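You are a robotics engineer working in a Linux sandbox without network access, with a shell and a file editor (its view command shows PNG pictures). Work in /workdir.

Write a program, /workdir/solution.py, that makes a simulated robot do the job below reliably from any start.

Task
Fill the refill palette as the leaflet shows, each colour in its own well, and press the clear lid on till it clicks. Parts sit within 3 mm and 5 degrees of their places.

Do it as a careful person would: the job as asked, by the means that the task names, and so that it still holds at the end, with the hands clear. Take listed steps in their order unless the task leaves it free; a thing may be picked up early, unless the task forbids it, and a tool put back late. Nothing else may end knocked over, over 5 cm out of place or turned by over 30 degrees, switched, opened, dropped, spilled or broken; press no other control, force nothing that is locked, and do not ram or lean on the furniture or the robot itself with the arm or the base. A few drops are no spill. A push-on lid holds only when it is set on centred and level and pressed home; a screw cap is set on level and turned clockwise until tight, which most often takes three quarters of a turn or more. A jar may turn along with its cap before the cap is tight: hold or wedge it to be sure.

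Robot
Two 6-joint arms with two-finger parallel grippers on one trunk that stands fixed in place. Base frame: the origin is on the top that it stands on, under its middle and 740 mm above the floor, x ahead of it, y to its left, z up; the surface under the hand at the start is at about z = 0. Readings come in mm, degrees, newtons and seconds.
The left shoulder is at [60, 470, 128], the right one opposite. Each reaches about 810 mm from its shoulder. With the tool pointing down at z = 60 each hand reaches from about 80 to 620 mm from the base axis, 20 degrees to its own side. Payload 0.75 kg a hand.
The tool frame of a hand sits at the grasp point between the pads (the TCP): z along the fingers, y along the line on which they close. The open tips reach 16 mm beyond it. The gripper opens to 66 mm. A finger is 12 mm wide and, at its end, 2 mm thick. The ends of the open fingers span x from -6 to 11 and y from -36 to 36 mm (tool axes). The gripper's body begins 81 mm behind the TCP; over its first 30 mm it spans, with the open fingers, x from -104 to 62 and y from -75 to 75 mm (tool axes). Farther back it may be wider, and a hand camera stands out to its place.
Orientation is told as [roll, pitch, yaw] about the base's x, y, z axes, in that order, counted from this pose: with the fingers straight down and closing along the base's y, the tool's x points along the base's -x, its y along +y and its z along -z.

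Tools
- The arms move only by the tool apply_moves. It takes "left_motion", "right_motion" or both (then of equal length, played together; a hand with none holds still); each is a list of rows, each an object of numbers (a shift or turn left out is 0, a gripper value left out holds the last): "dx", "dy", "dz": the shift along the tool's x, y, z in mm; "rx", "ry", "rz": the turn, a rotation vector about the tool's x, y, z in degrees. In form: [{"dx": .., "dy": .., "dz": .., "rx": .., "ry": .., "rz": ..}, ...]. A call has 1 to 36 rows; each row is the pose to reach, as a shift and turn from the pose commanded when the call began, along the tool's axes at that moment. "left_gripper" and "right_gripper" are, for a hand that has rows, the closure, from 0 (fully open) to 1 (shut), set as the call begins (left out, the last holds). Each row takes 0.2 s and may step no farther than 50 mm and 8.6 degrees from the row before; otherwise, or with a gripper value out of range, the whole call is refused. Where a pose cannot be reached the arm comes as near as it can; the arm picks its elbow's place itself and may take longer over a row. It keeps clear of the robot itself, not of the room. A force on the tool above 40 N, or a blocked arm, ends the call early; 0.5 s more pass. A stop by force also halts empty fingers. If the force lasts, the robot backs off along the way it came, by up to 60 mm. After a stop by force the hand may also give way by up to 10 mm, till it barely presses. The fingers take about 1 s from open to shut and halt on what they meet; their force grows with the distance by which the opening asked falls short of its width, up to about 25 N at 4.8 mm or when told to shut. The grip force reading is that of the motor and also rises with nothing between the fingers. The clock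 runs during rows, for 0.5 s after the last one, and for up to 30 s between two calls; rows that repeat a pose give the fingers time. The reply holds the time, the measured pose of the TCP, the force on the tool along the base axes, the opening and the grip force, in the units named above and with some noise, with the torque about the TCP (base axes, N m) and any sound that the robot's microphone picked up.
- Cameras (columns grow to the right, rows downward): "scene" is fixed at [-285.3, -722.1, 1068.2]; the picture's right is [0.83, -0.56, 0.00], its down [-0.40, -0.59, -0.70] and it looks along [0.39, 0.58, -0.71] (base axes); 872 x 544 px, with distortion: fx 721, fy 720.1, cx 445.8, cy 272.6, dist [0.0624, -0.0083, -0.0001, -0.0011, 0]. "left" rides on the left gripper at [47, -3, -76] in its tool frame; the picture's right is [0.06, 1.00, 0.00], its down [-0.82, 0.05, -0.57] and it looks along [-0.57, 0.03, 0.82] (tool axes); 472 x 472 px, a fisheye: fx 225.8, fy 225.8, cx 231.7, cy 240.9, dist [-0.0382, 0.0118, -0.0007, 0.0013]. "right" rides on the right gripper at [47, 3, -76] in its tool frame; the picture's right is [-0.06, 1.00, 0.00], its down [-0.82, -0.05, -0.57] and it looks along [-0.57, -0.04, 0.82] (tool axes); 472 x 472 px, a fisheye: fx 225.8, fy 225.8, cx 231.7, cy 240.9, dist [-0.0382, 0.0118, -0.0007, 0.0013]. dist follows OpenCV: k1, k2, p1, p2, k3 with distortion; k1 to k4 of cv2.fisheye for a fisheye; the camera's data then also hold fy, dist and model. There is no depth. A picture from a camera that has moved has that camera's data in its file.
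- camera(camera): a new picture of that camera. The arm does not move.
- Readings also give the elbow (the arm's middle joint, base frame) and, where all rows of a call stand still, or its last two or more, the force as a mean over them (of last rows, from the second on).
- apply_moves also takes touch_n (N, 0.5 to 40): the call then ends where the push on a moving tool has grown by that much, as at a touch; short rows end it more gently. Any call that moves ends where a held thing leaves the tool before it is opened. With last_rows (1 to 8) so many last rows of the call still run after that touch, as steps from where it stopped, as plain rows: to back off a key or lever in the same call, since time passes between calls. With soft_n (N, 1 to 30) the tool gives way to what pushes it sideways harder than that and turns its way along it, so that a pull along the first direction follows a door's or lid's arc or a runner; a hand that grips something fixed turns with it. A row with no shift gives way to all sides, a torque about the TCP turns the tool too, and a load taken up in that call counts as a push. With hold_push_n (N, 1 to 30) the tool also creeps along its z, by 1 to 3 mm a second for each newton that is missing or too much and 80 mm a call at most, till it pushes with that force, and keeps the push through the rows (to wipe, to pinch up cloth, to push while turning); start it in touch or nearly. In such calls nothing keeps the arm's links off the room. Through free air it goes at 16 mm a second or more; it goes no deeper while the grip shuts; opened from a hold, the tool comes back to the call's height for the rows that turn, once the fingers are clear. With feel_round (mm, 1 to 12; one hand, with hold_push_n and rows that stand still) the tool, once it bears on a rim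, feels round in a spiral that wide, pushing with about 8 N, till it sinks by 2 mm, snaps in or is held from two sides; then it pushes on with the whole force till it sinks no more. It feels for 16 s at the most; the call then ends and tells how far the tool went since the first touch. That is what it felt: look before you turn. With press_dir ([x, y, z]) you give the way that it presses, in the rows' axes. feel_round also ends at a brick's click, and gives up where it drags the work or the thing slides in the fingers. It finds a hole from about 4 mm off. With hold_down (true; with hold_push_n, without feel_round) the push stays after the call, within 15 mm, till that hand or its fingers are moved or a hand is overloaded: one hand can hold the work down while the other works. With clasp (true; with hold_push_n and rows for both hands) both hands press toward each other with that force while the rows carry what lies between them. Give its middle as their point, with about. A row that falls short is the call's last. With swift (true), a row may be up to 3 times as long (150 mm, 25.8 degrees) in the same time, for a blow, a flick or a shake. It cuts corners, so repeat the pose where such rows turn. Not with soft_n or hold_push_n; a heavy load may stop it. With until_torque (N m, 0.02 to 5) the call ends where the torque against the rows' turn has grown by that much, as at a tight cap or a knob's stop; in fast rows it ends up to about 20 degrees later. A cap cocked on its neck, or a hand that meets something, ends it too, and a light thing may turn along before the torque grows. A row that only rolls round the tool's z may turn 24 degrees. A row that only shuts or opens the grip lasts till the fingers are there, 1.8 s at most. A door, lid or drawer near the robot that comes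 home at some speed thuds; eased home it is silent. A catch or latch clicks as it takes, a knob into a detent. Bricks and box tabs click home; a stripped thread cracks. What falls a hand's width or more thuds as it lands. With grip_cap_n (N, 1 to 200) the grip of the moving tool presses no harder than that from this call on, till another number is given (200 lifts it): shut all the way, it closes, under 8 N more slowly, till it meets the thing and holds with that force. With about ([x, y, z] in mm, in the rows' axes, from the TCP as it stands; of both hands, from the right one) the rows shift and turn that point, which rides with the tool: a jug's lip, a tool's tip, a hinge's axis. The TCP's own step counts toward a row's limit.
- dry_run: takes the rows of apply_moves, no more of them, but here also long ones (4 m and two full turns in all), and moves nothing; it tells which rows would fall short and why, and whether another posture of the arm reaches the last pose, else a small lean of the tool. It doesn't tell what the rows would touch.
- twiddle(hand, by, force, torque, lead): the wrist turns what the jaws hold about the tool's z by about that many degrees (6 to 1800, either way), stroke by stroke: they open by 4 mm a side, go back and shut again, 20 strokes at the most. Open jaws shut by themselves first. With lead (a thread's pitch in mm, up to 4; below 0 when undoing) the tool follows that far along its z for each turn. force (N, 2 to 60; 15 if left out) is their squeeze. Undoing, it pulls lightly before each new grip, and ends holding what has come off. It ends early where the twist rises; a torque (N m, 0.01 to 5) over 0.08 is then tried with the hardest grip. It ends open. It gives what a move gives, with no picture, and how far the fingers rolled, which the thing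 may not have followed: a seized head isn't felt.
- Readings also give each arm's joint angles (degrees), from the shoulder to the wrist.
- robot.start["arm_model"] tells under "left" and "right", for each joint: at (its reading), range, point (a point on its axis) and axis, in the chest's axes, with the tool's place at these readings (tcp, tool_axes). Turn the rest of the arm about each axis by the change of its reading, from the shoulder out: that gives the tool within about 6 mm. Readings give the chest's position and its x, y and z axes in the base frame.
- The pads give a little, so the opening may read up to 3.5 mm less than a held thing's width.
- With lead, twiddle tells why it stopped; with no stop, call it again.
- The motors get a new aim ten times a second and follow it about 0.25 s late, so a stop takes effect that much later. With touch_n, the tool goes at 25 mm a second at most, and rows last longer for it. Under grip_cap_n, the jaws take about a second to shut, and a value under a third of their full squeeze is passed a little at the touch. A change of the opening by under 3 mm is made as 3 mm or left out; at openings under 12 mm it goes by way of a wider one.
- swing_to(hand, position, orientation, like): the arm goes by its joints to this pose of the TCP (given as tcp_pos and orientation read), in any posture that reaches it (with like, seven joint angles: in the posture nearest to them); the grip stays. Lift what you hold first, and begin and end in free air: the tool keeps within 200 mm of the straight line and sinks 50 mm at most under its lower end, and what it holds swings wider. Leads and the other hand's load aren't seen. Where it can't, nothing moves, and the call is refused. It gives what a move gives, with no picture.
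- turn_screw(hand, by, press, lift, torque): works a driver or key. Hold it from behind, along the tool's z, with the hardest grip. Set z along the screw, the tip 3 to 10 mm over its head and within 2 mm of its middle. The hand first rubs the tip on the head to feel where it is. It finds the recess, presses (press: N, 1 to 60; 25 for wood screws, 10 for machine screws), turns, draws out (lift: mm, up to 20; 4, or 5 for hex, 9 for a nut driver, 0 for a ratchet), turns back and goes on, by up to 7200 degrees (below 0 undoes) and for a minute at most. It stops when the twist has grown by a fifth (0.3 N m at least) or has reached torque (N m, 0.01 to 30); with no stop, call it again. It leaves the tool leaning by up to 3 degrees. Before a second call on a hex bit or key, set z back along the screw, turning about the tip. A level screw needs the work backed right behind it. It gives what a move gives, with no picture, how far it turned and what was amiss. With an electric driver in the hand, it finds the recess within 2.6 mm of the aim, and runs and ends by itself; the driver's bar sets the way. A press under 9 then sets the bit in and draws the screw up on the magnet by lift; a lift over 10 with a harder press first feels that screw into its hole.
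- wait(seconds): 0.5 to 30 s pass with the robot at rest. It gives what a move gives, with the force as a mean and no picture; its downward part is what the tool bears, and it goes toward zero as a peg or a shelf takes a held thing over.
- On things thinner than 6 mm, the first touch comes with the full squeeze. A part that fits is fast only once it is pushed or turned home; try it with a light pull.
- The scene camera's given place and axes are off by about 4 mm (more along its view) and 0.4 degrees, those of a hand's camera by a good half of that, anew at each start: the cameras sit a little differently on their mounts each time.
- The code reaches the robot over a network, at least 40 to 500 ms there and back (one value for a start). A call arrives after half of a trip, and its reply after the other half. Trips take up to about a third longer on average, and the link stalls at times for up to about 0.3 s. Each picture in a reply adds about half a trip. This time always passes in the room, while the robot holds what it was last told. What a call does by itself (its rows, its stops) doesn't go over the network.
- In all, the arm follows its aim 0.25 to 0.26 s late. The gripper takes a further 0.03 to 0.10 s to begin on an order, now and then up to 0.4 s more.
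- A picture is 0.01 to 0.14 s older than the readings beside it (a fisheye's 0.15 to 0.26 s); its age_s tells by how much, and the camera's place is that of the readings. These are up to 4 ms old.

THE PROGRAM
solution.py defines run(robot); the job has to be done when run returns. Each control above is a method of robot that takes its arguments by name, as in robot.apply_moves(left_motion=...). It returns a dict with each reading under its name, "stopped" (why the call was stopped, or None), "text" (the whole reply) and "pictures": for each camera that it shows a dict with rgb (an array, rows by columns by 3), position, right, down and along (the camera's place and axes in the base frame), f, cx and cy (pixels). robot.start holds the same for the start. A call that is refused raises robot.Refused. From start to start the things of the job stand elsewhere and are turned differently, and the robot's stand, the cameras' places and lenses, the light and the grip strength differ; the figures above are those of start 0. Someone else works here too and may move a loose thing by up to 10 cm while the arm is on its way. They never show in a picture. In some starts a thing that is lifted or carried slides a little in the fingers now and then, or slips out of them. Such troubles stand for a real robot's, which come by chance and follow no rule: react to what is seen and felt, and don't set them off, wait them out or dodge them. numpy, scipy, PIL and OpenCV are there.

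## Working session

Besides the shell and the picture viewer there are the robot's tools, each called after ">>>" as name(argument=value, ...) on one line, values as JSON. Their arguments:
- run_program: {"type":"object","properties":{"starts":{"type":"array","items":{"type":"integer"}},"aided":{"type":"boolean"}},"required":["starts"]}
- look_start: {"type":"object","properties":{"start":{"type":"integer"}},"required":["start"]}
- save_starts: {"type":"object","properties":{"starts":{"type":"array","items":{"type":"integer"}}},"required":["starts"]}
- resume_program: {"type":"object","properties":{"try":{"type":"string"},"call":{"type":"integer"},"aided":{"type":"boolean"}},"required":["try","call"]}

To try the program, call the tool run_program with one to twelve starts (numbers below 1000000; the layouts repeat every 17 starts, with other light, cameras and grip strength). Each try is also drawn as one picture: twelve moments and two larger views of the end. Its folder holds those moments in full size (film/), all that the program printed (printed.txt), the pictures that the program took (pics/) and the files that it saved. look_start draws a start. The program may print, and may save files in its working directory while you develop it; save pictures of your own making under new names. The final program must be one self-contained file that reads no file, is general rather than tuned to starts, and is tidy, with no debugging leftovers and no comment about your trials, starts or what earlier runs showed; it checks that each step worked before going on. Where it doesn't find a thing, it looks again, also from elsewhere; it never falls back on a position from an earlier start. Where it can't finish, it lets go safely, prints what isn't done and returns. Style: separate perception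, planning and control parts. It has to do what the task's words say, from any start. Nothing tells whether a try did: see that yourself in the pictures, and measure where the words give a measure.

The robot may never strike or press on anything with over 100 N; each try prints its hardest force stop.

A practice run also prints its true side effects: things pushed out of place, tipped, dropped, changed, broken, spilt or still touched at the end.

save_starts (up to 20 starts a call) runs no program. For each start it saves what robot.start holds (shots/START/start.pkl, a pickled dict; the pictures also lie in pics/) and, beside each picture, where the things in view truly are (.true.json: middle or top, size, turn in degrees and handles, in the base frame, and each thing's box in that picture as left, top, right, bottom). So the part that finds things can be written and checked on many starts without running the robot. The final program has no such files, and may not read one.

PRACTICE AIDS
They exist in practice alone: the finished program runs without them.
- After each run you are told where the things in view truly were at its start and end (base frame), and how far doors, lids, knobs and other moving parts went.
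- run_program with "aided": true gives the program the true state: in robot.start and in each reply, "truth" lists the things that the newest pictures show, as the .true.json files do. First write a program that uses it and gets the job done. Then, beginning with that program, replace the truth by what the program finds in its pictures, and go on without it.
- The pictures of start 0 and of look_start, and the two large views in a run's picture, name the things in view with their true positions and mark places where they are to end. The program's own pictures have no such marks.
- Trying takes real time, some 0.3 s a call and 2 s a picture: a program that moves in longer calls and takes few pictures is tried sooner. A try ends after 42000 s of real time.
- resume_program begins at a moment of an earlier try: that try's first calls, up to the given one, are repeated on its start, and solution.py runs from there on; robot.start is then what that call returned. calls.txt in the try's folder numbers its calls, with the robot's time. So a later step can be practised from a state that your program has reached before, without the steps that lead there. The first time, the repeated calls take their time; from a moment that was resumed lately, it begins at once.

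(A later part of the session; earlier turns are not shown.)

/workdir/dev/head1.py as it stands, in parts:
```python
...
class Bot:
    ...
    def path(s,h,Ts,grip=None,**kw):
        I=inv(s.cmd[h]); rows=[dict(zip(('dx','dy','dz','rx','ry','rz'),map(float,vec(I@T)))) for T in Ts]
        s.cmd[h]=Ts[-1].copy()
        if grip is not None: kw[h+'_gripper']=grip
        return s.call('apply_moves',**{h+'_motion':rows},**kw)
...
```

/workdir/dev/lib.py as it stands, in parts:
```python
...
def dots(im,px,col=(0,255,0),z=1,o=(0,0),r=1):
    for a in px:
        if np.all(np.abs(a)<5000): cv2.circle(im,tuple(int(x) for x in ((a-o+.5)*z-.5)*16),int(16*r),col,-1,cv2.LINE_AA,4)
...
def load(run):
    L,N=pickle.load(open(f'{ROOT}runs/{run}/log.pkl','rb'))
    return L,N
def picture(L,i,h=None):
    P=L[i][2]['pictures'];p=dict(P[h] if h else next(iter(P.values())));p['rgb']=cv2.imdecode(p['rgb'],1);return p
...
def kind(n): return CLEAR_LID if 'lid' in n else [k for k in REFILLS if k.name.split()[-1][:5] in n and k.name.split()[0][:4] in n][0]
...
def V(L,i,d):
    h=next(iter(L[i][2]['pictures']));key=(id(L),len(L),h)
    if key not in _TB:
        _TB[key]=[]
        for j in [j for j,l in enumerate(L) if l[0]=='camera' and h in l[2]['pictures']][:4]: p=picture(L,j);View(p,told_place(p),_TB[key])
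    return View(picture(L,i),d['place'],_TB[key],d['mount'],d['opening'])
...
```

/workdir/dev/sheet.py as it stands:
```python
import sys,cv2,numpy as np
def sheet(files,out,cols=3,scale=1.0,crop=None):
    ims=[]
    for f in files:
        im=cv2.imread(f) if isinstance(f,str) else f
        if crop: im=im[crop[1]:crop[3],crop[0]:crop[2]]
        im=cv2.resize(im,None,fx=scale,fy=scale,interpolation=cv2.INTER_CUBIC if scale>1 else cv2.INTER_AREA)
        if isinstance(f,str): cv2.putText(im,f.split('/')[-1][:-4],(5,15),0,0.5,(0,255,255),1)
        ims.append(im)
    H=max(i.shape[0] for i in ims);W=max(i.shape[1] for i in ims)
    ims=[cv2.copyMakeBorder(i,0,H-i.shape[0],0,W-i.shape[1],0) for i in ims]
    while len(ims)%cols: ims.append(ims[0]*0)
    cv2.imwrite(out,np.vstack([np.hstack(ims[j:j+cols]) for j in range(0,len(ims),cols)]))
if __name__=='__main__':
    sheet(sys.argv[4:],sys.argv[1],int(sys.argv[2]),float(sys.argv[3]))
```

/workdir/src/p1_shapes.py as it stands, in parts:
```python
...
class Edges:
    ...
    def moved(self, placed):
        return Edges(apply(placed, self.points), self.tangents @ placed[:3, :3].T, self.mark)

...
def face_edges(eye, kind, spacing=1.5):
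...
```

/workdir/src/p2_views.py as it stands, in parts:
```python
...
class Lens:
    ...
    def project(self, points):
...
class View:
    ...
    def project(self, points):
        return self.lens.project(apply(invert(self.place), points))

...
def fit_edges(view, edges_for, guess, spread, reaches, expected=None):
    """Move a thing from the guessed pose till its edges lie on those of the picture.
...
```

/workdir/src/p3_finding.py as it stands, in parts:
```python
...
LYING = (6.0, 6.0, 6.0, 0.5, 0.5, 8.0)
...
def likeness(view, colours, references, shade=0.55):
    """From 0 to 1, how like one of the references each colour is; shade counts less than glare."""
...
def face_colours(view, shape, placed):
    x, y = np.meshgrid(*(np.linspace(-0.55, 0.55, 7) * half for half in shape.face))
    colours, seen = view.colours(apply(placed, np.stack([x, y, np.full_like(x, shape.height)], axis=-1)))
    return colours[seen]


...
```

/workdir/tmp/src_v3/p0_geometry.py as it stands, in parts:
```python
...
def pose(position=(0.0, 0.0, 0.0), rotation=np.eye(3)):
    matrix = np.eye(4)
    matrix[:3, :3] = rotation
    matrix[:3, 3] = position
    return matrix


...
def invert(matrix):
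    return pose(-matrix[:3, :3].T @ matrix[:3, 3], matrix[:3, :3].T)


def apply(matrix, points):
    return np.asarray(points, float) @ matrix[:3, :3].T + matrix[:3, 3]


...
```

>>> run_program(starts=[13,14,1,3,7,11,30,31,48,47], aided=true)

```text
start 13: the program ran to its end; ended at 598 s after 352 calls; force stops 0; side effects: none; picture: runs/022_start13/film.png
truly, at the start (base frame, mm): refill palette middle [242.0, 88.0, 7.0], turned 174.0 degrees; cream eyeshadow refill middle [231.0, 260.0, 10.0], turned 105.0 degrees; gold eyeshadow refill middle [283.0, 263.0, 10.0], turned -90.0 degrees; brown eyeshadow refill middle [283.0, 407.0, 10.0], turned -90.0 degrees; teal eyeshadow refill middle [122.0, 305.0, 6.0], turned -87.0 degrees; purple eyeshadow refill middle [229.0, 407.0, 10.0], turned -90.0 degrees; black eyeshadow refill middle [283.0, 359.0, 10.0], turned -90.0 degrees; pink blusher refill middle [342.0, 295.0, 10.0], turned -86.0 degrees; orange blusher refill middle [342.0, 375.0, 10.0], turned -95.0 degrees; double-ended brush middle [221.0, -141.0, 10.0], turned 94.0 degrees; mini lip gloss middle [122.0, -107.0, 6.0], turned -93.0 degrees; clear palette lid middle [310.0, -160.0, 28.0], turned -90.0 degrees; lid tray middle [280.0, -160.0, 13.0], turned -90.0 degrees; palette leaflet middle [517.0, 121.0, 133.0], turned -90.0 degrees; blue eyeshadow refill middle [283.0, 311.0, 10.0], turned -90.0 degrees; refill tray middle [285.0, 335.0, 7.0], turned -90.0 degrees
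truly, at the end (base frame, mm): refill palette middle [242.0, 87.0, 7.0], turned 174.0 degrees; cream eyeshadow refill middle [303.0, 45.0, 14.0], turned 121.0 degrees; gold eyeshadow refill middle [263.0, 49.0, 14.0], turned -94.0 degrees; brown eyeshadow refill middle [223.0, 53.0, 14.0], turned -135.0 degrees; teal eyeshadow refill middle [307.0, 88.0, 14.0], turned -13.0 degrees; purple eyeshadow refill middle [267.0, 92.0, 14.0], turned -75.0 degrees; black eyeshadow refill middle [227.0, 96.0, 14.0], turned 64.0 degrees; pink blusher refill middle [179.0, 58.0, 14.0], turned -96.0 degrees; orange blusher refill middle [184.0, 101.0, 14.0], turned -6.0 degrees; double-ended brush middle [277.0, 128.0, 16.0], turned -5.0 degrees; mini lip gloss middle [194.0, 137.0, 16.0], turned 174.0 degrees; clear palette lid middle [242.0, 87.0, 27.0], turned -6.0 degrees; blue plug middle [351.0, -486.0, 5.0], turned -90.0 degrees; lit mirror middle [475.0, -492.0, 105.0], turned -90.0 degrees; blue plug middle [349.0, -554.0, 5.0], turned -90.0 degrees; blue lead middle [246.0, -520.0, 2.0]
The palette is filled and its lid is on.
calls 353 pics 95 real 650 cpu 31

start 14: the program ran to its end; ended at 484 s after 329 calls; force stops 0; side effects: none; picture: runs/022_start14/film.png
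truly, at the start (base frame, mm): refill palette middle [292.0, 27.0, 7.0], turned -92.0 degrees; cream eyeshadow refill middle [84.0, 281.0, 6.0], turned -135.0 degrees; gold eyeshadow refill middle [283.0, 213.0, 10.0], turned -90.0 degrees; brown eyeshadow refill middle [283.0, 357.0, 10.0], turned -90.0 degrees; teal eyeshadow refill middle [131.0, 229.0, 6.0], turned 124.0 degrees; purple eyeshadow refill middle [229.0, 357.0, 10.0], turned -90.0 degrees; black eyeshadow refill middle [283.0, 309.0, 10.0], turned -90.0 degrees; pink blusher refill middle [342.0, 245.0, 10.0], turned -86.0 degrees; orange blusher refill middle [342.0, 325.0, 10.0], turned -95.0 degrees; double-ended brush middle [214.0, -226.0, 10.0], turned -104.0 degrees; mini lip gloss middle [67.0, -115.0, 6.0], turned -94.0 degrees; clear palette lid middle [318.0, -209.0, 28.0], turned -88.0 degrees; palette leaflet middle [515.0, 60.0, 133.0], turned -90.0 degrees; blue eyeshadow refill middle [283.0, 261.0, 10.0], turned -90.0 degrees; refill tray middle [285.0, 285.0, 7.0], turned -90.0 degrees; green eyeshadow refill middle [229.0, 309.0, 10.0], turned -90.0 degrees
truly, at the end (base frame, mm): refill palette middle [292.0, 28.0, 7.0], turned -92.0 degrees; cream eyeshadow refill middle [330.0, 92.0, 14.0], turned -7.0 degrees; gold eyeshadow refill middle [329.0, 52.0, 14.0], turned -103.0 degrees; brown eyeshadow refill middle [328.0, 12.0, 14.0], turned -122.0 degrees; teal eyeshadow refill middle [287.0, 93.0, 14.0], turned -127.0 degrees; purple eyeshadow refill middle [286.0, 53.0, 14.0], turned 38.0 degrees; black eyeshadow refill middle [285.0, 13.0, 14.0], turned 58.0 degrees; pink blusher refill middle [326.0, -33.0, 14.0], turned -2.0 degrees; orange blusher refill middle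 [283.0, -31.0, 14.0], turned -92.0 degrees; double-ended brush middle [249.0, 59.0, 16.0], turned -92.0 degrees; mini lip gloss middle [246.0, -23.0, 16.0], turned 88.0 degrees; clear palette lid middle [292.0, 28.0, 27.0], turned -92.0 degrees; blue plug middle [351.0, -536.0, 5.0], turned -90.0 degrees; lit mirror middle [475.0, -542.0, 105.0], turned -90.0 degrees; blue plug middle [349.0, -604.0, 5.0], turned -90.0 degrees; blue lead middle [246.0, -570.0, 2.0]
The palette is filled and its lid is on.
calls 330 pics 87 real 529 cpu 25

start 1: the program ran to its end; ended at 507 s after 343 calls; force stops 0; side effects: none; picture: runs/022_start1/film.png
truly, at the start (base frame, mm): refill palette middle [252.0, 33.0, 7.0], turned -76.0 degrees; cream eyeshadow refill middle [66.0, 191.0, 6.0], turned 16.0 degrees; gold eyeshadow refill middle [283.0, 217.0, 10.0], turned -94.0 degrees; brown eyeshadow refill middle [293.0, 361.0, 10.0], turned -94.0 degrees; teal eyeshadow refill middle [83.0, 315.0, 6.0], turned -10.0 degrees; purple eyeshadow refill middle [239.0, 364.0, 10.0], turned -94.0 degrees; black eyeshadow refill middle [289.0, 313.0, 10.0], turned -94.0 degrees; pink blusher refill middle [344.0, 245.0, 10.0], turned -90.0 degrees; orange blusher refill middle [349.0, 325.0, 10.0], turned -99.0 degrees; double-ended brush middle [121.0, -162.0, 6.0], turned 6.0 degrees; mini lip gloss middle [208.0, -226.0, 10.0], turned -3.0 degrees; clear palette lid middle [310.0, -210.0, 28.0], turned -90.0 degrees; palette leaflet middle [520.0, 62.0, 133.0], turned -88.0 degrees; lid tray middle [280.0, -210.0, 13.0], turned -90.0 degrees; green eyeshadow refill middle [236.0, 317.0, 10.0], turned -94.0 degrees; refill tray middle [290.0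, 289.0, 7.0], turned -94.0 degrees
truly, at the end (base frame, mm): refill palette middle [252.0, 33.0, 7.0], turned -76.0 degrees; cream eyeshadow refill middle [271.0, 105.0, 14.0], turned 161.0 degrees; gold eyeshadow refill middle [281.0, 66.0, 14.0], turned -91.0 degrees; brown eyeshadow refill middle [291.0, 27.0, 14.0], turned -151.0 degrees; teal eyeshadow refill middle [230.0, 94.0, 14.0], turned 152.0 degrees; purple eyeshadow refill middle [240.0, 55.0, 14.0], turned -13.0 degrees; black eyeshadow refill middle [249.0, 16.0, 14.0], turned 69.0 degrees; pink blusher refill middle [301.0, -16.0, 14.0], turned -166.0 degrees; orange blusher refill middle [259.0, -26.0, 14.0], turned -76.0 degrees; double-ended brush middle [202.0, 53.0, 16.0], turned 104.0 degrees; mini lip gloss middle [222.0, -28.0, 16.0], turned 104.0 degrees; clear palette lid middle [252.0, 33.0, 27.0], turned -76.0 degrees; blue plug middle [350.0, -536.0, 5.0], turned -90.0 degrees; lit mirror middle [475.0, -542.0, 105.0], turned -90.0 degrees; blue plug middle [349.0, -604.0, 5.0], turned -90.0 degrees; blue lead middle [246.0, -570.0, 2.0]
The palette is filled and its lid is on.
calls 344 pics 88 real 545 cpu 25

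start 3: the program ran to its end; ended at 552 s after 359 calls; force stops 0; side effects: none; picture: runs/022_start3/film.png
truly, at the start (base frame, mm): refill palette middle [301.0, 34.0, 7.0], turned 78.0 degrees; cream eyeshadow refill middle [134.0, 180.0, 6.0], turned 66.0 degrees; gold eyeshadow refill middle [283.0, 213.0, 10.0], turned -90.0 degrees; brown eyeshadow refill middle [283.0, 357.0, 10.0], turned -90.0 degrees; teal eyeshadow refill middle [98.0, 256.0, 6.0], turned -58.0 degrees; purple eyeshadow refill middle [229.0, 357.0, 10.0], turned -90.0 degrees; black eyeshadow refill middle [283.0, 309.0, 10.0], turned -90.0 degrees; pink blusher refill middle [342.0, 245.0, 10.0], turned -86.0 degrees; orange blusher refill middle [342.0, 325.0, 10.0], turned -95.0 degrees; double-ended brush middle [89.0, -180.0, 6.0], turned -115.0 degrees; mini lip gloss middle [138.0, -270.0, 6.0], turned 167.0 degrees; clear palette lid middle [315.0, -236.0, 28.0], turned -88.0 degrees; lit mirror middle [475.0, -542.0, 105.0], turned -90.0 degrees; blue plug middle [350.0, -536.0, 5.0], turned -90.0 degrees; purple pyjama top middle [528.0, -353.0, 44.0], its own corners (two of the hem, then the upper outer ends) [[622.0, -345.0, 4.0], [518.0, -371.0, 2.0], [609.0, -224.0, 12.0], [597.0, -412.0, 1.0]], the middle of its top edge [418.0, -321.0, 4.0], 12% lying open; blue plug middle [349.0, -604.0, 5.0], turned -90.0 degrees
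truly, at the end (base frame, mm): refill palette middle [301.0, 34.0, 7.0], turned 78.0 degrees; cream eyeshadow refill middle [252.0, -22.0, 14.0], turned 24.0 degrees; gold eyeshadow refill middle [261.0, 17.0, 14.0], turned -112.0 degrees; brown eyeshadow refill middle [269.0, 56.0, 14.0], turned -153.0 degrees; teal eyeshadow refill middle [294.0, -31.0, 14.0], turned 18.0 degrees; purple eyeshadow refill middle [303.0, 7.0, 14.0], turned -112.0 degrees; black eyeshadow refill middle [311.0, 46.0, 14.0], turned 27.0 degrees; pink blusher refill middle [278.0, 99.0, 14.0], turned -102.0 degrees; orange blusher refill middle [321.0, 90.0, 14.0], turned -102.0 degrees; double-ended brush middle [337.0, -7.0, 16.0], turned 78.0 degrees; mini lip gloss middle [354.0, 75.0, 16.0], turned -102.0 degrees; clear palette lid middle [301.0, 34.0, 27.0], turned -102.0 degrees; blue plug middle [350.0, -536.0, 5.0], turned -90.0 degrees; lit mirror middle [475.0, -542.0, 105.0], turned -90.0 degrees; blue plug middle [349.0, -604.0, 5.0], turned -90.0 degrees; blue lead middle [246.0, -570.0, 2.0]
The palette is filled and its lid is on.
calls 360 pics 94 real 608 cpu 28

start 7: the program ran to its end; ended at 617 s after 362 calls; force stops 0; side effects: none; picture: runs/022_start7/film.png
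truly, at the start (base frame, mm): refill palette middle [252.0, 48.0, 7.0], turned -109.0 degrees; cream eyeshadow refill middle [111.0, 329.0, 6.0], turned -127.0 degrees; gold eyeshadow refill middle [289.0, 214.0, 10.0], turned -89.0 degrees; brown eyeshadow refill middle [285.0, 358.0, 10.0], turned -89.0 degrees; teal eyeshadow refill middle [138.0, 224.0, 6.0], turned 41.0 degrees; purple eyeshadow refill middle [231.0, 357.0, 10.0], turned -89.0 degrees; black eyeshadow refill middle [286.0, 310.0, 10.0], turned -89.0 degrees; pink blusher refill middle [347.0, 248.0, 10.0], turned -85.0 degrees; orange blusher refill middle [345.0, 328.0, 10.0], turned -94.0 degrees; double-ended brush middle [208.0, -168.0, 10.0], turned -90.0 degrees; mini lip gloss middle [82.0, -193.0, 6.0], turned -166.0 degrees; clear palette lid middle [310.0, -210.0, 28.0], turned -90.0 degrees; palette leaflet middle [512.0, 76.0, 133.0], turned -89.0 degrees; lid tray middle [280.0, -210.0, 13.0], turned -90.0 degrees; blue eyeshadow refill middle [288.0, 262.0, 10.0], turned -89.0 degrees; refill tray middle [289.0, 286.0, 7.0], turned -89.0 degrees
truly, at the end (base frame, mm): refill palette middle [192.0, 24.0, 7.0], turned -108.0 degrees; cream eyeshadow refill middle [246.0, 75.0, 14.0], turned -34.0 degrees; gold eyeshadow refill middle [234.0, 37.0, 14.0], turned -97.0 degrees; brown eyeshadow refill middle [222.0, -1.0, 14.0], turned -157.0 degrees; teal eyeshadow refill middle [205.0, 88.0, 14.0], turned 134.0 degrees; purple eyeshadow refill middle [193.0, 50.0, 14.0], turned -16.0 degrees; black eyeshadow refill middle [181.0, 12.0, 14.0], turned 45.0 degrees; pink blusher refill middle [208.0, -43.0, 14.0], turned -18.0 degrees; orange blusher refill middle [167.0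, -30.0, 14.0], turned -108.0 degrees; double-ended brush middle [160.0, 67.0, 16.0], turned -107.0 degrees; mini lip gloss middle [135.0, -12.0, 16.0], turned -108.0 degrees; clear palette lid middle [192.0, 24.0, 27.0], turned -108.0 degrees; blue plug middle [351.0, -536.0, 5.0], turned -90.0 degrees; lit mirror middle [475.0, -542.0, 105.0], turned -90.0 degrees; blue plug middle [349.0, -604.0, 5.0], turned -90.0 degrees; blue lead middle [246.0, -570.0, 2.0]
The palette is filled and its lid is on.
calls 363 pics 96 real 676 cpu 27

start 11: the program ran to its end; ended at 603 s after 423 calls; force stops 0; side effects: none; picture: runs/022_start11/film.png
truly, at the start (base frame, mm): refill palette middle [279.0, 51.0, 7.0], turned 78.0 degrees; cream eyeshadow refill middle [63.0, 256.0, 6.0], turned -71.0 degrees; gold eyeshadow refill middle [283.0, 213.0, 10.0], turned -90.0 degrees; brown eyeshadow refill middle [283.0, 357.0, 10.0], turned -90.0 degrees; teal eyeshadow refill middle [107.0, 145.0, 6.0], turned 14.0 degrees; purple eyeshadow refill middle [229.0, 357.0, 10.0], turned -90.0 degrees; black eyeshadow refill middle [283.0, 309.0, 10.0], turned -90.0 degrees; pink blusher refill middle [342.0, 245.0, 10.0], turned -86.0 degrees; orange blusher refill middle [342.0, 325.0, 10.0], turned -95.0 degrees; double-ended brush middle [105.0, -86.0, 6.0], turned 79.0 degrees; mini lip gloss middle [110.0, -204.0, 6.0], turned 104.0 degrees; clear palette lid middle [310.0, -210.0, 28.0], turned -90.0 degrees; lit mirror middle [475.0, -542.0, 105.0], turned -90.0 degrees; blue plug middle [350.0, -536.0, 5.0], turned -90.0 degrees; purple pyjama top middle [528.0, -353.0, 44.0], its own corners (two of the hem, then the upper outer ends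) [[622.0, -345.0, 4.0], [518.0, -371.0, 2.0], [609.0, -224.0, 12.0], [597.0, -412.0, 1.0]], the middle of its top edge [418.0, -321.0, 4.0], 12% lying open; blue plug middle [349.0, -604.0, 5.0], turned -90.0 degrees
truly, at the end (base frame, mm): refill palette middle [279.0, 51.0, 7.0], turned 78.0 degrees; cream eyeshadow refill middle [230.0, -4.0, 14.0], turned -113.0 degrees; gold eyeshadow refill middle [239.0, 35.0, 14.0], turned -113.0 degrees; brown eyeshadow refill middle [247.0, 74.0, 14.0], turned -153.0 degrees; teal eyeshadow refill middle [272.0, -14.0, 14.0], turned 111.0 degrees; purple eyeshadow refill middle [281.0, 26.0, 14.0], turned -111.0 degrees; black eyeshadow refill middle [290.0, 64.0, 14.0], turned 27.0 degrees; pink blusher refill middle [257.0, 117.0, 14.0], turned -12.0 degrees; orange blusher refill middle [299.0, 108.0, 14.0], turned -102.0 degrees; double-ended brush middle [315.0, 10.0, 16.0], turned -102.0 degrees; mini lip gloss middle [333.0, 93.0, 16.0], turned 78.0 degrees; clear palette lid middle [279.0, 51.0, 27.0], turned -102.0 degrees; blue plug middle [350.0, -536.0, 5.0], turned -90.0 degrees; lit mirror middle [475.0, -542.0, 105.0], turned -90.0 degrees; blue plug middle [349.0, -604.0, 5.0], turned -90.0 degrees; blue lead middle [246.0, -570.0, 2.0]
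Setback with the lip gloss: it doesn't show in its well.
The palette is filled and its lid is on.
calls 424 pics 106 real 665 cpu 31

start 30: the program ran to its end; ended at 612 s after 391 calls; force stops 0; side effects: none; picture: runs/022_start30/film.png
truly, at the start (base frame, mm): refill palette middle [242.0, 88.0, 7.0], turned 174.0 degrees; cream eyeshadow refill middle [231.0, 260.0, 10.0], turned 105.0 degrees; gold eyeshadow refill middle [283.0, 263.0, 10.0], turned -90.0 degrees; brown eyeshadow refill middle [283.0, 407.0, 10.0], turned -90.0 degrees; teal eyeshadow refill middle [122.0, 305.0, 6.0], turned -87.0 degrees; purple eyeshadow refill middle [229.0, 407.0, 10.0], turned -90.0 degrees; black eyeshadow refill middle [283.0, 359.0, 10.0], turned -90.0 degrees; pink blusher refill middle [342.0, 295.0, 10.0], turned -86.0 degrees; orange blusher refill middle [342.0, 375.0, 10.0], turned -95.0 degrees; double-ended brush middle [221.0, -141.0, 10.0], turned 94.0 degrees; mini lip gloss middle [122.0, -107.0, 6.0], turned -93.0 degrees; clear palette lid middle [310.0, -160.0, 28.0], turned -90.0 degrees; lid tray middle [280.0, -160.0, 13.0], turned -90.0 degrees; palette leaflet middle [517.0, 121.0, 133.0], turned -90.0 degrees; refill tray middle [285.0, 335.0, 7.0], turned -90.0 degrees; blue eyeshadow refill middle [283.0, 311.0, 10.0], turned -90.0 degrees
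truly, at the end (base frame, mm): refill palette middle [242.0, 87.0, 7.0], turned 174.0 degrees; cream eyeshadow refill middle [303.0, 45.0, 14.0], turned 139.0 degrees; gold eyeshadow refill middle [263.0, 50.0, 14.0], turned -95.0 degrees; brown eyeshadow refill middle [223.0, 53.0, 14.0], turned -155.0 degrees; teal eyeshadow refill middle [307.0, 88.0, 14.0], turned -12.0 degrees; purple eyeshadow refill middle [267.0, 92.0, 14.0], turned -76.0 degrees; black eyeshadow refill middle [228.0, 96.0, 14.0], turned 85.0 degrees; pink blusher refill middle [179.0, 58.0, 14.0], turned -6.0 degrees; orange blusher refill middle [184.0, 101.0, 14.0], turned 174.0 degrees; double-ended brush middle [277.0, 128.0, 16.0], turned 174.0 degrees; mini lip gloss middle [194.0, 137.0, 16.0], turned 174.0 degrees; clear palette lid middle [242.0, 87.0, 27.0], turned -6.0 degrees; blue plug middle [351.0, -486.0, 5.0], turned -90.0 degrees; lit mirror middle [475.0, -492.0, 105.0], turned -90.0 degrees; blue plug middle [349.0, -554.0, 5.0], turned -90.0 degrees; blue lead middle [246.0, -520.0, 2.0]
The palette is filled and its lid is on.
calls 392 pics 99 real 681 cpu 35

start 31: the program ran to its end; ended at 484 s after 330 calls; force stops 0; side effects: none; picture: runs/022_start31/film.png
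truly, at the start (base frame, mm): refill palette middle [292.0, 27.0, 7.0], turned -92.0 degrees; cream eyeshadow refill middle [84.0, 281.0, 6.0], turned -135.0 degrees; gold eyeshadow refill middle [283.0, 213.0, 10.0], turned -90.0 degrees; brown eyeshadow refill middle [283.0, 357.0, 10.0], turned -90.0 degrees; teal eyeshadow refill middle [131.0, 229.0, 6.0], turned 124.0 degrees; purple eyeshadow refill middle [229.0, 357.0, 10.0], turned -90.0 degrees; black eyeshadow refill middle [283.0, 309.0, 10.0], turned -90.0 degrees; pink blusher refill middle [342.0, 245.0, 10.0], turned -86.0 degrees; orange blusher refill middle [342.0, 325.0, 10.0], turned -95.0 degrees; double-ended brush middle [214.0, -226.0, 10.0], turned -104.0 degrees; mini lip gloss middle [67.0, -115.0, 6.0], turned -94.0 degrees; clear palette lid middle [318.0, -209.0, 28.0], turned -88.0 degrees; palette leaflet middle [515.0, 60.0, 133.0], turned -90.0 degrees; lid tray middle [288.0, -210.0, 13.0], turned -88.0 degrees; blue eyeshadow refill middle [283.0, 261.0, 10.0], turned -90.0 degrees; green eyeshadow refill middle [229.0, 309.0, 10.0], turned -90.0 degrees
truly, at the end (base frame, mm): refill palette middle [291.0, 29.0, 7.0], turned -92.0 degrees; cream eyeshadow refill middle [329.0, 92.0, 14.0], turned -5.0 degrees; gold eyeshadow refill middle [328.0, 53.0, 14.0], turned -102.0 degrees; brown eyeshadow refill middle [327.0, 13.0, 14.0], turned -121.0 degrees; teal eyeshadow refill middle [287.0, 94.0, 14.0], turned -128.0 degrees; purple eyeshadow refill middle [285.0, 54.0, 14.0], turned -1.0 degrees; black eyeshadow refill middle [284.0, 14.0, 14.0], turned 58.0 degrees; pink blusher refill middle [326.0, -31.0, 14.0], turned -2.0 degrees; orange blusher refill middle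 [282.0, -30.0, 14.0], turned -92.0 degrees; double-ended brush middle [249.0, 60.0, 16.0], turned -92.0 degrees; mini lip gloss middle [246.0, -22.0, 16.0], turned 88.0 degrees; clear palette lid middle [291.0, 29.0, 27.0], turned -92.0 degrees; blue plug middle [350.0, -536.0, 5.0], turned -90.0 degrees; lit mirror middle [475.0, -542.0, 105.0], turned -90.0 degrees; blue plug middle [349.0, -604.0, 5.0], turned -90.0 degrees; blue lead middle [246.0, -570.0, 2.0]
The palette is filled and its lid is on.
calls 331 pics 87 real 524 cpu 25

start 48: the program ran to its end; ended at 532 s after 298 calls; force stops 0; side effects: none; picture: runs/022_start48/film.png
truly, at the start (base frame, mm): refill palette middle [292.0, 27.0, 7.0], turned -92.0 degrees; cream eyeshadow refill middle [84.0, 281.0, 6.0], turned -135.0 degrees; gold eyeshadow refill middle [283.0, 213.0, 10.0], turned -90.0 degrees; brown eyeshadow refill middle [283.0, 357.0, 10.0], turned -90.0 degrees; teal eyeshadow refill middle [131.0, 229.0, 6.0], turned 124.0 degrees; purple eyeshadow refill middle [229.0, 357.0, 10.0], turned -90.0 degrees; black eyeshadow refill middle [283.0, 309.0, 10.0], turned -90.0 degrees; pink blusher refill middle [342.0, 245.0, 10.0], turned -86.0 degrees; orange blusher refill middle [342.0, 325.0, 10.0], turned -95.0 degrees; double-ended brush middle [214.0, -226.0, 10.0], turned -104.0 degrees; mini lip gloss middle [67.0, -115.0, 6.0], turned -94.0 degrees; clear palette lid middle [318.0, -209.0, 28.0], turned -88.0 degrees; palette leaflet middle [515.0, 60.0, 133.0], turned -90.0 degrees; blue eyeshadow refill middle [283.0, 261.0, 10.0], turned -90.0 degrees; refill tray middle [285.0, 285.0, 7.0], turned -90.0 degrees; green eyeshadow refill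 middle [229.0, 309.0, 10.0], turned -90.0 degrees
truly, at the end (base frame, mm): refill palette middle [208.0, 45.0, 7.0], turned -79.0 degrees; cream eyeshadow refill middle [231.0, 116.0, 14.0], turned 26.0 degrees; gold eyeshadow refill middle [238.0, 76.0, 14.0], turned -90.0 degrees; brown eyeshadow refill middle [246.0, 37.0, 14.0], turned -150.0 degrees; teal eyeshadow refill middle [189.0, 107.0, 14.0], turned -156.0 degrees; purple eyeshadow refill middle [196.0, 68.0, 14.0], turned 44.0 degrees; black eyeshadow refill middle [203.0, 29.0, 14.0], turned 3.0 degrees; pink blusher refill middle [254.0, -6.0, 14.0], turned -79.0 degrees; orange blusher refill middle [212.0, -14.0, 14.0], turned -79.0 degrees; double-ended brush middle [158.0, 66.0, 16.0], turned -79.0 degrees; mini lip gloss middle [174.0, -14.0, 16.0], turned 101.0 degrees; clear palette lid middle [208.0, 45.0, 27.0], turned -79.0 degrees; blue plug middle [351.0, -536.0, 5.0], turned -90.0 degrees; lit mirror middle [475.0, -542.0, 105.0], turned -90.0 degrees; blue lead middle [246.0, -570.0, 2.0]; blue plug middle [349.0, -604.0, 5.0], turned -90.0 degrees
The palette is filled and its lid is on.
calls 299 pics 86 real 551 cpu 25

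start 47: the program ran to its end; ended at 572 s after 358 calls; force stops 0; side effects: none; picture: runs/022_start47/film.png
truly, at the start (base frame, mm): refill palette middle [242.0, 88.0, 7.0], turned 174.0 degrees; cream eyeshadow refill middle [231.0, 260.0, 10.0], turned 104.0 degrees; gold eyeshadow refill middle [283.0, 263.0, 10.0], turned -90.0 degrees; brown eyeshadow refill middle [283.0, 407.0, 10.0], turned -90.0 degrees; teal eyeshadow refill middle [122.0, 305.0, 6.0], turned -87.0 degrees; purple eyeshadow refill middle [229.0, 407.0, 10.0], turned -90.0 degrees; black eyeshadow refill middle [283.0, 359.0, 10.0], turned -90.0 degrees; pink blusher refill middle [342.0, 295.0, 10.0], turned -86.0 degrees; orange blusher refill middle [342.0, 375.0, 10.0], turned -95.0 degrees; double-ended brush middle [221.0, -141.0, 10.0], turned 94.0 degrees; mini lip gloss middle [122.0, -107.0, 6.0], turned -93.0 degrees; clear palette lid middle [310.0, -160.0, 28.0], turned -90.0 degrees; lit mirror middle [475.0, -492.0, 105.0], turned -90.0 degrees; blue plug middle [350.0, -486.0, 5.0], turned -90.0 degrees; blue plug middle [349.0, -554.0, 5.0], turned -90.0 degrees; nail drill middle [475.0, -598.0, 94.0], turned -90.0 degrees
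truly, at the end (base frame, mm): refill palette middle [242.0, 88.0, 7.0], turned 175.0 degrees; cream eyeshadow refill middle [303.0, 46.0, 14.0], turned 139.0 degrees; gold eyeshadow refill middle [263.0, 50.0, 14.0], turned -95.0 degrees; brown eyeshadow refill middle [223.0, 54.0, 14.0], turned -154.0 degrees; teal eyeshadow refill middle [307.0, 88.0, 14.0], turned 14.0 degrees; purple eyeshadow refill middle [267.0, 92.0, 14.0], turned -75.0 degrees; black eyeshadow refill middle [227.0, 96.0, 14.0], turned 61.0 degrees; pink blusher refill middle [179.0, 57.0, 14.0], turned -5.0 degrees; orange blusher refill middle [184.0, 101.0, 14.0], turned 175.0 degrees; double-ended brush middle [277.0, 129.0, 16.0], turned -5.0 degrees; mini lip gloss middle [194.0, 137.0, 16.0], turned 175.0 degrees; clear palette lid middle [242.0, 88.0, 27.0], turned -5.0 degrees; blue plug middle [350.0, -486.0, 5.0], turned -90.0 degrees; lit mirror middle [475.0, -492.0, 105.0], turned -90.0 degrees; blue plug middle [349.0, -554.0, 5.0], turned -90.0 degrees; blue lead middle [246.0, -520.0, 2.0]
Setback with the teal eyeshadow: it no longer lies where it was seen.
The palette is filled and its lid is on.
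calls 359 pics 98 real 603 cpu 30
```

```bash
cd /workdir; python3 dev/sm.py 022_start11 -v | grep -n -B3 -A3 "recover" | head -30; python3 dev/sm.py 022_start11 | grep -A40 "lip gloss'" | head -70
```

```text
501- 360     0 look right (298.5 54.9 80.3 y77.8 t0.3) op 17.9
502- 360     0 follow_palette (273.8 55.8 -0.5 y78.0 t0.1) n269 s0.87
503- 360     0 track_part lip gloss (328.5 98.2 14.1 y78.2 t0.0) -> None
504: 360     0 recover {}
505- 361   508 put_in_place {'part': 'lip gloss'}
506- 364     0 look left (341.0 145.4 82.6 y78.1 t0.1) op 21.8
507- 364     0 search_part lip gloss floor 4 None
--
592- 411   585 line_up (274.3 55.6 5.7 y78.1 t0.0) held (2.8 0.0 39.1 y-89.6 t0.0) calls 6
593- 415   589 sink left 3.1 at [273.79  55.27   9.91] calls 4
594- 419   594 press click True (276.7 55.0 47.7 y-11.7 t0.5) calls 4
595: 421   597 recover {}
 288     0 put_in_place {'part': 'lip gloss'}
 293     0 crossing (106.1 -202.7 -0.2 y104.1 t0.1)
 295   434 settle calls 1
 296   435 sink left -0.8 at [ 106.18 -201.84    4.8 ] calls 1
 299   439 pick_up lip gloss right held (6.1 0.0 21.5 y-0.0 t15.0) op 10.9 calls 11
 307   452 settle calls 3
 310   455 settle calls 2
 310   455 line_up (327.5 97.8 9.9 y78.0 t0.1) held (6.2 0.0 21.8 y-0.0 t15.0) calls 11
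 313   458 sink left 3.9 at [328.04  97.72  14.32] calls 3
 324   470 settle calls 7
 326   472 settle calls 1
 326   472 line_up (327.3 97.7 9.7 y78.0 t0.1) held (5.9 0.0 22.3 y-0.0 t15.0) calls 12
 329   475 sink left 5.4 at [327.93  98.74  15.9 ] calls 3
 335   481 settle calls 2
 336     0 settle calls 0
 336     0 line_up (326.9 98.7 10.0 y78.0 t0.1) held (4.7 0.0 24.4 y-0.0 t15.0) calls 6
 341   488 sink left 2.0 at [326.4   97.17  13.15] calls 5
 351   498 settle calls 6
 352     0 settle calls 0
 352     0 line_up (327.9 97.1 9.9 y78.0 t0.1) held (5.7 0.0 22.6 y-0.0 t15.0) calls 10
 353   500 sink left 0.8 at [327.77  97.94  11.15] calls 1
 355   502 sink left 1.8 at [328.51  98.2   14.08] calls 2
 360     0 recover {}
 361   508 put_in_place {'part': 'lip gloss'}
 366     0 crossing (331.8 90.0 10.7 y77.6 t0.0)
 370   525 settle calls 3
 371   527 sink left 0.6 at [333.05  90.84  16.86] calls 1
 374   530 pick_up lip gloss left held (4.1 -0.0 23.5 y-0.0 t0.0) op 10.9 calls 13
 382   540 settle calls 3
 383     0 settle calls 0
 383     0 line_up (332.5 90.0 9.9 y77.4 t0.0) held (4.1 -0.0 23.6 y-0.0 t0.0) calls 9
 386   544 sink left 0.4 at [331.95  90.5   10.72] calls 3
 388   546 sink left 1.3 at [331.96  90.45  10.64] calls 2
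 393     0 crossing (52.8 -43.5 9.9 y-0.2 t0.0)
 393     0 check_seated off [0.76 0.49 0.  ] yaw -0.2
 395     0 put_in_place {'part': 'clear lid'}
 401   570 settle calls 0
 402   571 sink left -1.2 at [ 305.78 -206.17   31.36] calls 1
 405   575 pick_up clear lid right held (3.7 0.0 39.2 y-89.9 t0.0) op 21.1 calls 10
 411   585 settle calls 1
 411   585 line_up (274.3 55.6 5.7 y78.1 t0.0) held (2.8 0.0 39.1 y-89.6 t0.0) calls 6
 415   589 sink left 3.1 at [273.79  55.27   9.91] calls 4
 419   594 press click True (276.7 55.0 47.7 y-11.7 t0.5) calls 4
 421   597 recover {}
```

```bash
cd /workdir; cat dev/y6.py | head -40; python3 dev/y6.py 022_start{13,14,1,3,7,11,30,31,48,47} | tail -40
```

```text
"""First sinks of each insertion: where the part truly was, relative to its well."""
import sys;sys.path.insert(0,'/workdir/dev')
from lib import *
from collections import defaultdict
R=[]
for run in sys.argv[1:]:
    L,N=load(run);part=None
    cams=[i for i,l in enumerate(L) if l[0]=='camera']
    def rel(i,part,w):
        rep=L[i][2];p=tru(rep,'refill palette');t=[t for t in rep['truth'] if part.split()[-1][:5] in t['name'] and part.split()[0][:4] in t['name']]
        if not p or not t: return None
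        t=t[0];P=flat_pose(*p['centre'][:2],0,p['yaw']);return np.r_[apply(invert(P),t['centre'])-(w.x,w.y,0),wrap(t['yaw']-p['yaw'],90),t['tilt']]
    pal=None
    for k,(i,tag,d) in enumerate(N):
        if tag=='follow_palette' and d['fit']: pal=d['fit']['pose']
        if tag=='put_in_place': part=d['part']
        if tag=='line_up' and d['target'] is not None and 'lid' not in part:
            loc=apply(invert(pal),d['target'][:3,3]);w=min(WELLS,key=lambda w:np.hypot(w.x-loc[0],w.y-loc[1]))
            sinks=[]
            for j,t,e in N[k+1:]:
                if t!='sink': break
                sinks.append((j,e))
            if not sinks: continue
            nxt=[c for c in cams if c>sinks[-1][0]][0]
            ok=len(sinks)>1
            at=apply(invert(pal),sinks[-1][1]['at'])-(w.x,w.y,0)
            R.append(dict(run=run,i=i,part=part,ok=ok,rel=rel(nxt,part,w),at=at,first=apply(invert(pal),sinks[0][1]['at'])-(w.x,w.y,0),nudge=loc[:2]-(w.x,w.y),yaw=wrap(yaw_of(d['target'])-yaw_of(pal)),low=[e['left'] for j,e in sinks],calls=[e['calls'] for j,e in sinks]))
pickle.dump(R,open('tmp/y6.pkl','wb'))
for r in R:
    if not r['ok'] or r['low'][1]>2.5: print(r['run'][4:],r['i'],r['part'][:8],'ok' if r['ok'] else 'MISS','true',None if r['rel'] is None else r['rel'].round(1),'est',r['at'].round(1),'nudge',r['nudge'].round(1),'yaw %.0f'%r['yaw'],np.round(r['low'],1),r['calls'])
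for nm in ('eyesh','blush','brush','gloss'):
    a=np.array([r['rel'] for r in R if r['ok'] and nm in r['part'] and r['rel'] is not None]);print(nm,len(a),'miss',sum(not r['ok'] and nm in r['part'] for r in R),'mean',a.mean(0),'sd',a.std(0))
start1 127 teal eye ok true [  0.5   0.4  14.  -42.    0. ] est [ 0.5 -0.2 10.3] nudge [0. 0.] yaw 160 [0.2 2.8] [1, 2]
start1 154 purple e ok true [  0.8   0.7  14.  -27.    0. ] est [ 0.6 -0.3 10. ] nudge [-0.  0.] yaw 160 [0.1 2.5] [1, 3]
start3 301 lip glos MISS true [-0.7 -0.3 19.   0.   1. ] est [-1.2  0.  13.3] nudge [-0.  0.] yaw 0 [2.8] [3]
start3 309 lip glos MISS true [ 2.5 -0.7 20.   0.   1. ] est [ 2.2 -0.7 14.9] nudge [0. 0.] yaw 0 [4.4] [4]
start7 235 orange b MISS true [-0.2  0.9 19.   0.   1. ] est [-0.1 -0.2 12.6] nudge [0. 0.] yaw 0 [2.1] [3]
start7 246 orange b MISS true [ 0.7  1.2 19.   0.   1. ] est [ 0.   0.6 14.5] nudge [0. 0.] yaw 0 [4.] [3]
start7 257 orange b MISS true [ 1.4  2.4 20.   0.   1. ] est [ 0.8  1.3 14.7] nudge [0.7 0.7] yaw 0 [3.4] [3]
start11 248 orange b ok true [ 0.9 -0.7 14.   0.   0. ] est [ 0.5 -0.7 11.3] nudge [0. 0.] yaw 0 [1.2 3.7] [2, 3]
start11 310 lip glos MISS true [ 0.5 -1.1 19.   0.   0. ] est [ 0.  -0.6 14.4] nudge [0. 0.] yaw 0 [3.9] [3]
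start11 326 lip glos MISS true [ 1.5 -0.9 21.   0.   0. ] est [ 1.1 -0.4 16.2] nudge [0. 0.] yaw 0 [5.4] [3]
start11 336 lip glos MISS true [-1.9  0.5 20.  -1.   1. ] est [-0.9  0.8 13.2] nudge [0.7 0.7] yaw 0 [2.] [5]
start48 140 purple e ok true [-0.8 -0.2 14.  32.   0. ] est [ 0.1  1.  10.7] nudge [0. 0.] yaw -140 [1.1 3.1] [1, 3]
eyesh 60 miss 0 mean [ 0.02 -0.04 14.   -0.75  0.  ] sd [ 0.48  0.47  0.   25.42  0.  ]
blush 20 miss 3 mean [ 0.2  -0.11 14.    0.    0.  ] sd [0.46 0.6  0.   0.   0.  ]
brush 10 miss 0 mean [ 0.19 -0.06 16.    0.3   0.  ] sd [0.92 0.54 0.   0.46 0.  ]
gloss 11 miss 5 mean [ 0.21 -0.14 16.    0.09  0.  ] sd [0.52 0.54 0.   0.29 0.  ]
```

```bash
cd /workdir; python3 dev/sm.py 022_start11 355 367 -v; cat dev/zm.py; python3 dev/zm.py 022_start11:358 022_start11:360 022_start11:364 "-p=lip gloss"
```

```text
 355   502 sink left 1.8 at [328.51  98.2   14.08] calls 2
 358     0 look right (329.7 99.2 59.5 y77.9 t15.4) op 17.9
 358     0 follow_palette (273.8 56.4 -0.6 y77.9 t0.1) n189 s0.87
 358     0 track_part lip gloss (328.5 98.2 14.1 y78.2 t0.0) -> (327.2 97.3 11.1 y77.6 t0.2) n79 s0.99
 360     0 look right (298.5 54.9 80.3 y77.8 t0.3) op 17.9
 360     0 follow_palette (273.8 55.8 -0.5 y78.0 t0.1) n269 s0.87
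 360     0 track_part lip gloss (328.5 98.2 14.1 y78.2 t0.0) -> None
 360     0 recover {}
 361   508 put_in_place {'part': 'lip gloss'}
 364     0 look left (341.0 145.4 82.6 y78.1 t0.1) op 21.8
 364     0 search_part lip gloss floor 4 None
 364     0 track_part lip gloss (331.0 90.2 11.0 y80.0 t0.0) -> (331.8 90.0 10.7 y77.9 t0.0) n80 s1.00
 364     0 search_part lip gloss floor 11 (331.8 90.0 10.7 y77.9 t0.0) n80 s1.00
 364     0 search_part blue eyeshadow floor 4 None
 364     0 search_part green eyeshadow floor 4 None
 366     0 look left (332.5 92.7 49.5 y77.9 t0.1) op 21.8
 366     0 track_part lip gloss (331.8 90.0 11.0 y77.9 t0.0) -> (331.9 89.9 10.8 y77.6 t0.0) n78 s0.97
 366     0 crossing (331.8 90.0 10.7 y77.6 t0.0)
 366     0 resting_pose (331.9 90.0 10.7 y77.6 t0.0)
"""zm.py run:call ...: zoom on the tracked part, raw and with each fit."""
import sys;sys.path.insert(0,'/workdir/dev')
from lib import *
ims=[];C={}
opt=dict(a[1:].split('=') for a in sys.argv[1:] if a[0]=='-');z=int(opt.get('z',4));r=int(opt.get('c',42));n=int(opt.get('n',4))
for a in [a for a in sys.argv[1:] if a[0]!='-']:
    run,c=a.split(':');c=int(c)
    if run not in C: C[run]=load(run)
    L,N=C[run];d=[d for i,t,d in N if i==c and t=='look'][0];v=V(L,c,d)
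    tp=[d for i,t,d in N if i==c and t=='track_part' and d['fit'] and opt.get('p','') in d['part']];k=kind(tp[0]['part'])
    ctr=v.project(apply(tp[0]['fit']['pose'],(0,0,k.shape.height))).astype(int)
    raw=cv2.copyMakeBorder(picture(L,c)['rgb'][...,::-1],r,r,r,r,0)[ctr[1]:ctr[1]+2*r,ctr[0]:ctr[0]+2*r]
    im=cv2.resize((np.clip(raw/255.*float(opt.get('g',1.2)),0,1)**.8*255).astype(np.uint8),None,fx=z,fy=z,interpolation=cv2.INTER_CUBIC)
    if 'raw' not in opt:
      for d,col in zip([d for d in tp if d['part']==tp[0]['part']],((0,255,0),(0,0,255),(255,255,0))):
        T=d['fit']['pose'];dots(im,np.vstack([v.project(e.moved(T).points) for e in face_edges(apply(invert(T),v.eye),k,3)]),col,z,ctr-r,r=1)
    cv2.putText(im,a[4:],(5,15),0,.5,(0,255,255),1);ims.append(im)
ims+=[np.zeros_like(ims[0])]*(-len(ims)%n)
cv2.imwrite('/tmp/a.png',np.vstack([np.hstack(ims[i:i+n]) for i in range(0,len(ims),n)]))Traceback (most recent call last):
  File "/workdir/dev/zm.py", line 10, in <module>
    tp=[d for i,t,d in N if i==c and t=='track_part' and d['fit'] and opt.get('p','') in d['part']];k=kind(tp[0]['part'])
                                                                                                           ~~^^^
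IndexError: list index out of range
```

```bash
cd /workdir; cat > /tmp/t.py <<'E'
import sys;sys.path.insert(0,'/workdir/dev')
from lib import *
L,N=load('022_start11');c=360
d=[d for i,t,d in N if i==c and t=='look'][0];v=V(L,c,d)
g=[d for i,t,d in N if i==c and t=='track_part'][0]['guess'];k=kind('lip gloss')
fit=fit_edges(v,lambda eye:face_edges(eye,k),g,LYING,(6,4,3,2,2));print(fit.pose[:3,3],fit.support,fit.count,fit.shares)
col=face_colours(v,k.shape,fit.pose);print(len(col),likeness(v,col,k.colours,shade=1.5).mean(),col.mean(0),col[::5].round(2))
im=cv2.resize(picture(L,c)['rgb'][...,::-1],None,fx=2,fy=2)
T=fit.pose;dots(im,np.vstack([v.project(e.moved(T).points) for e in face_edges(apply(invert(T),v.eye),k,3)]),(0,255,0),2,(0,0),r=1)
cv2.imwrite('/tmp/a.png',im)
E
python3 /tmp/t.py
```

```text
[326.95  95.79  11.71] 1.0 33 [np.float64(0.0), np.float64(1.0), np.float64(0.0), np.float64(1.0)]
9 0.5817932137246786 [0.89 0.3  0.41] [[0.89 0.3  0.41]
 [0.89 0.29 0.4 ]]
```

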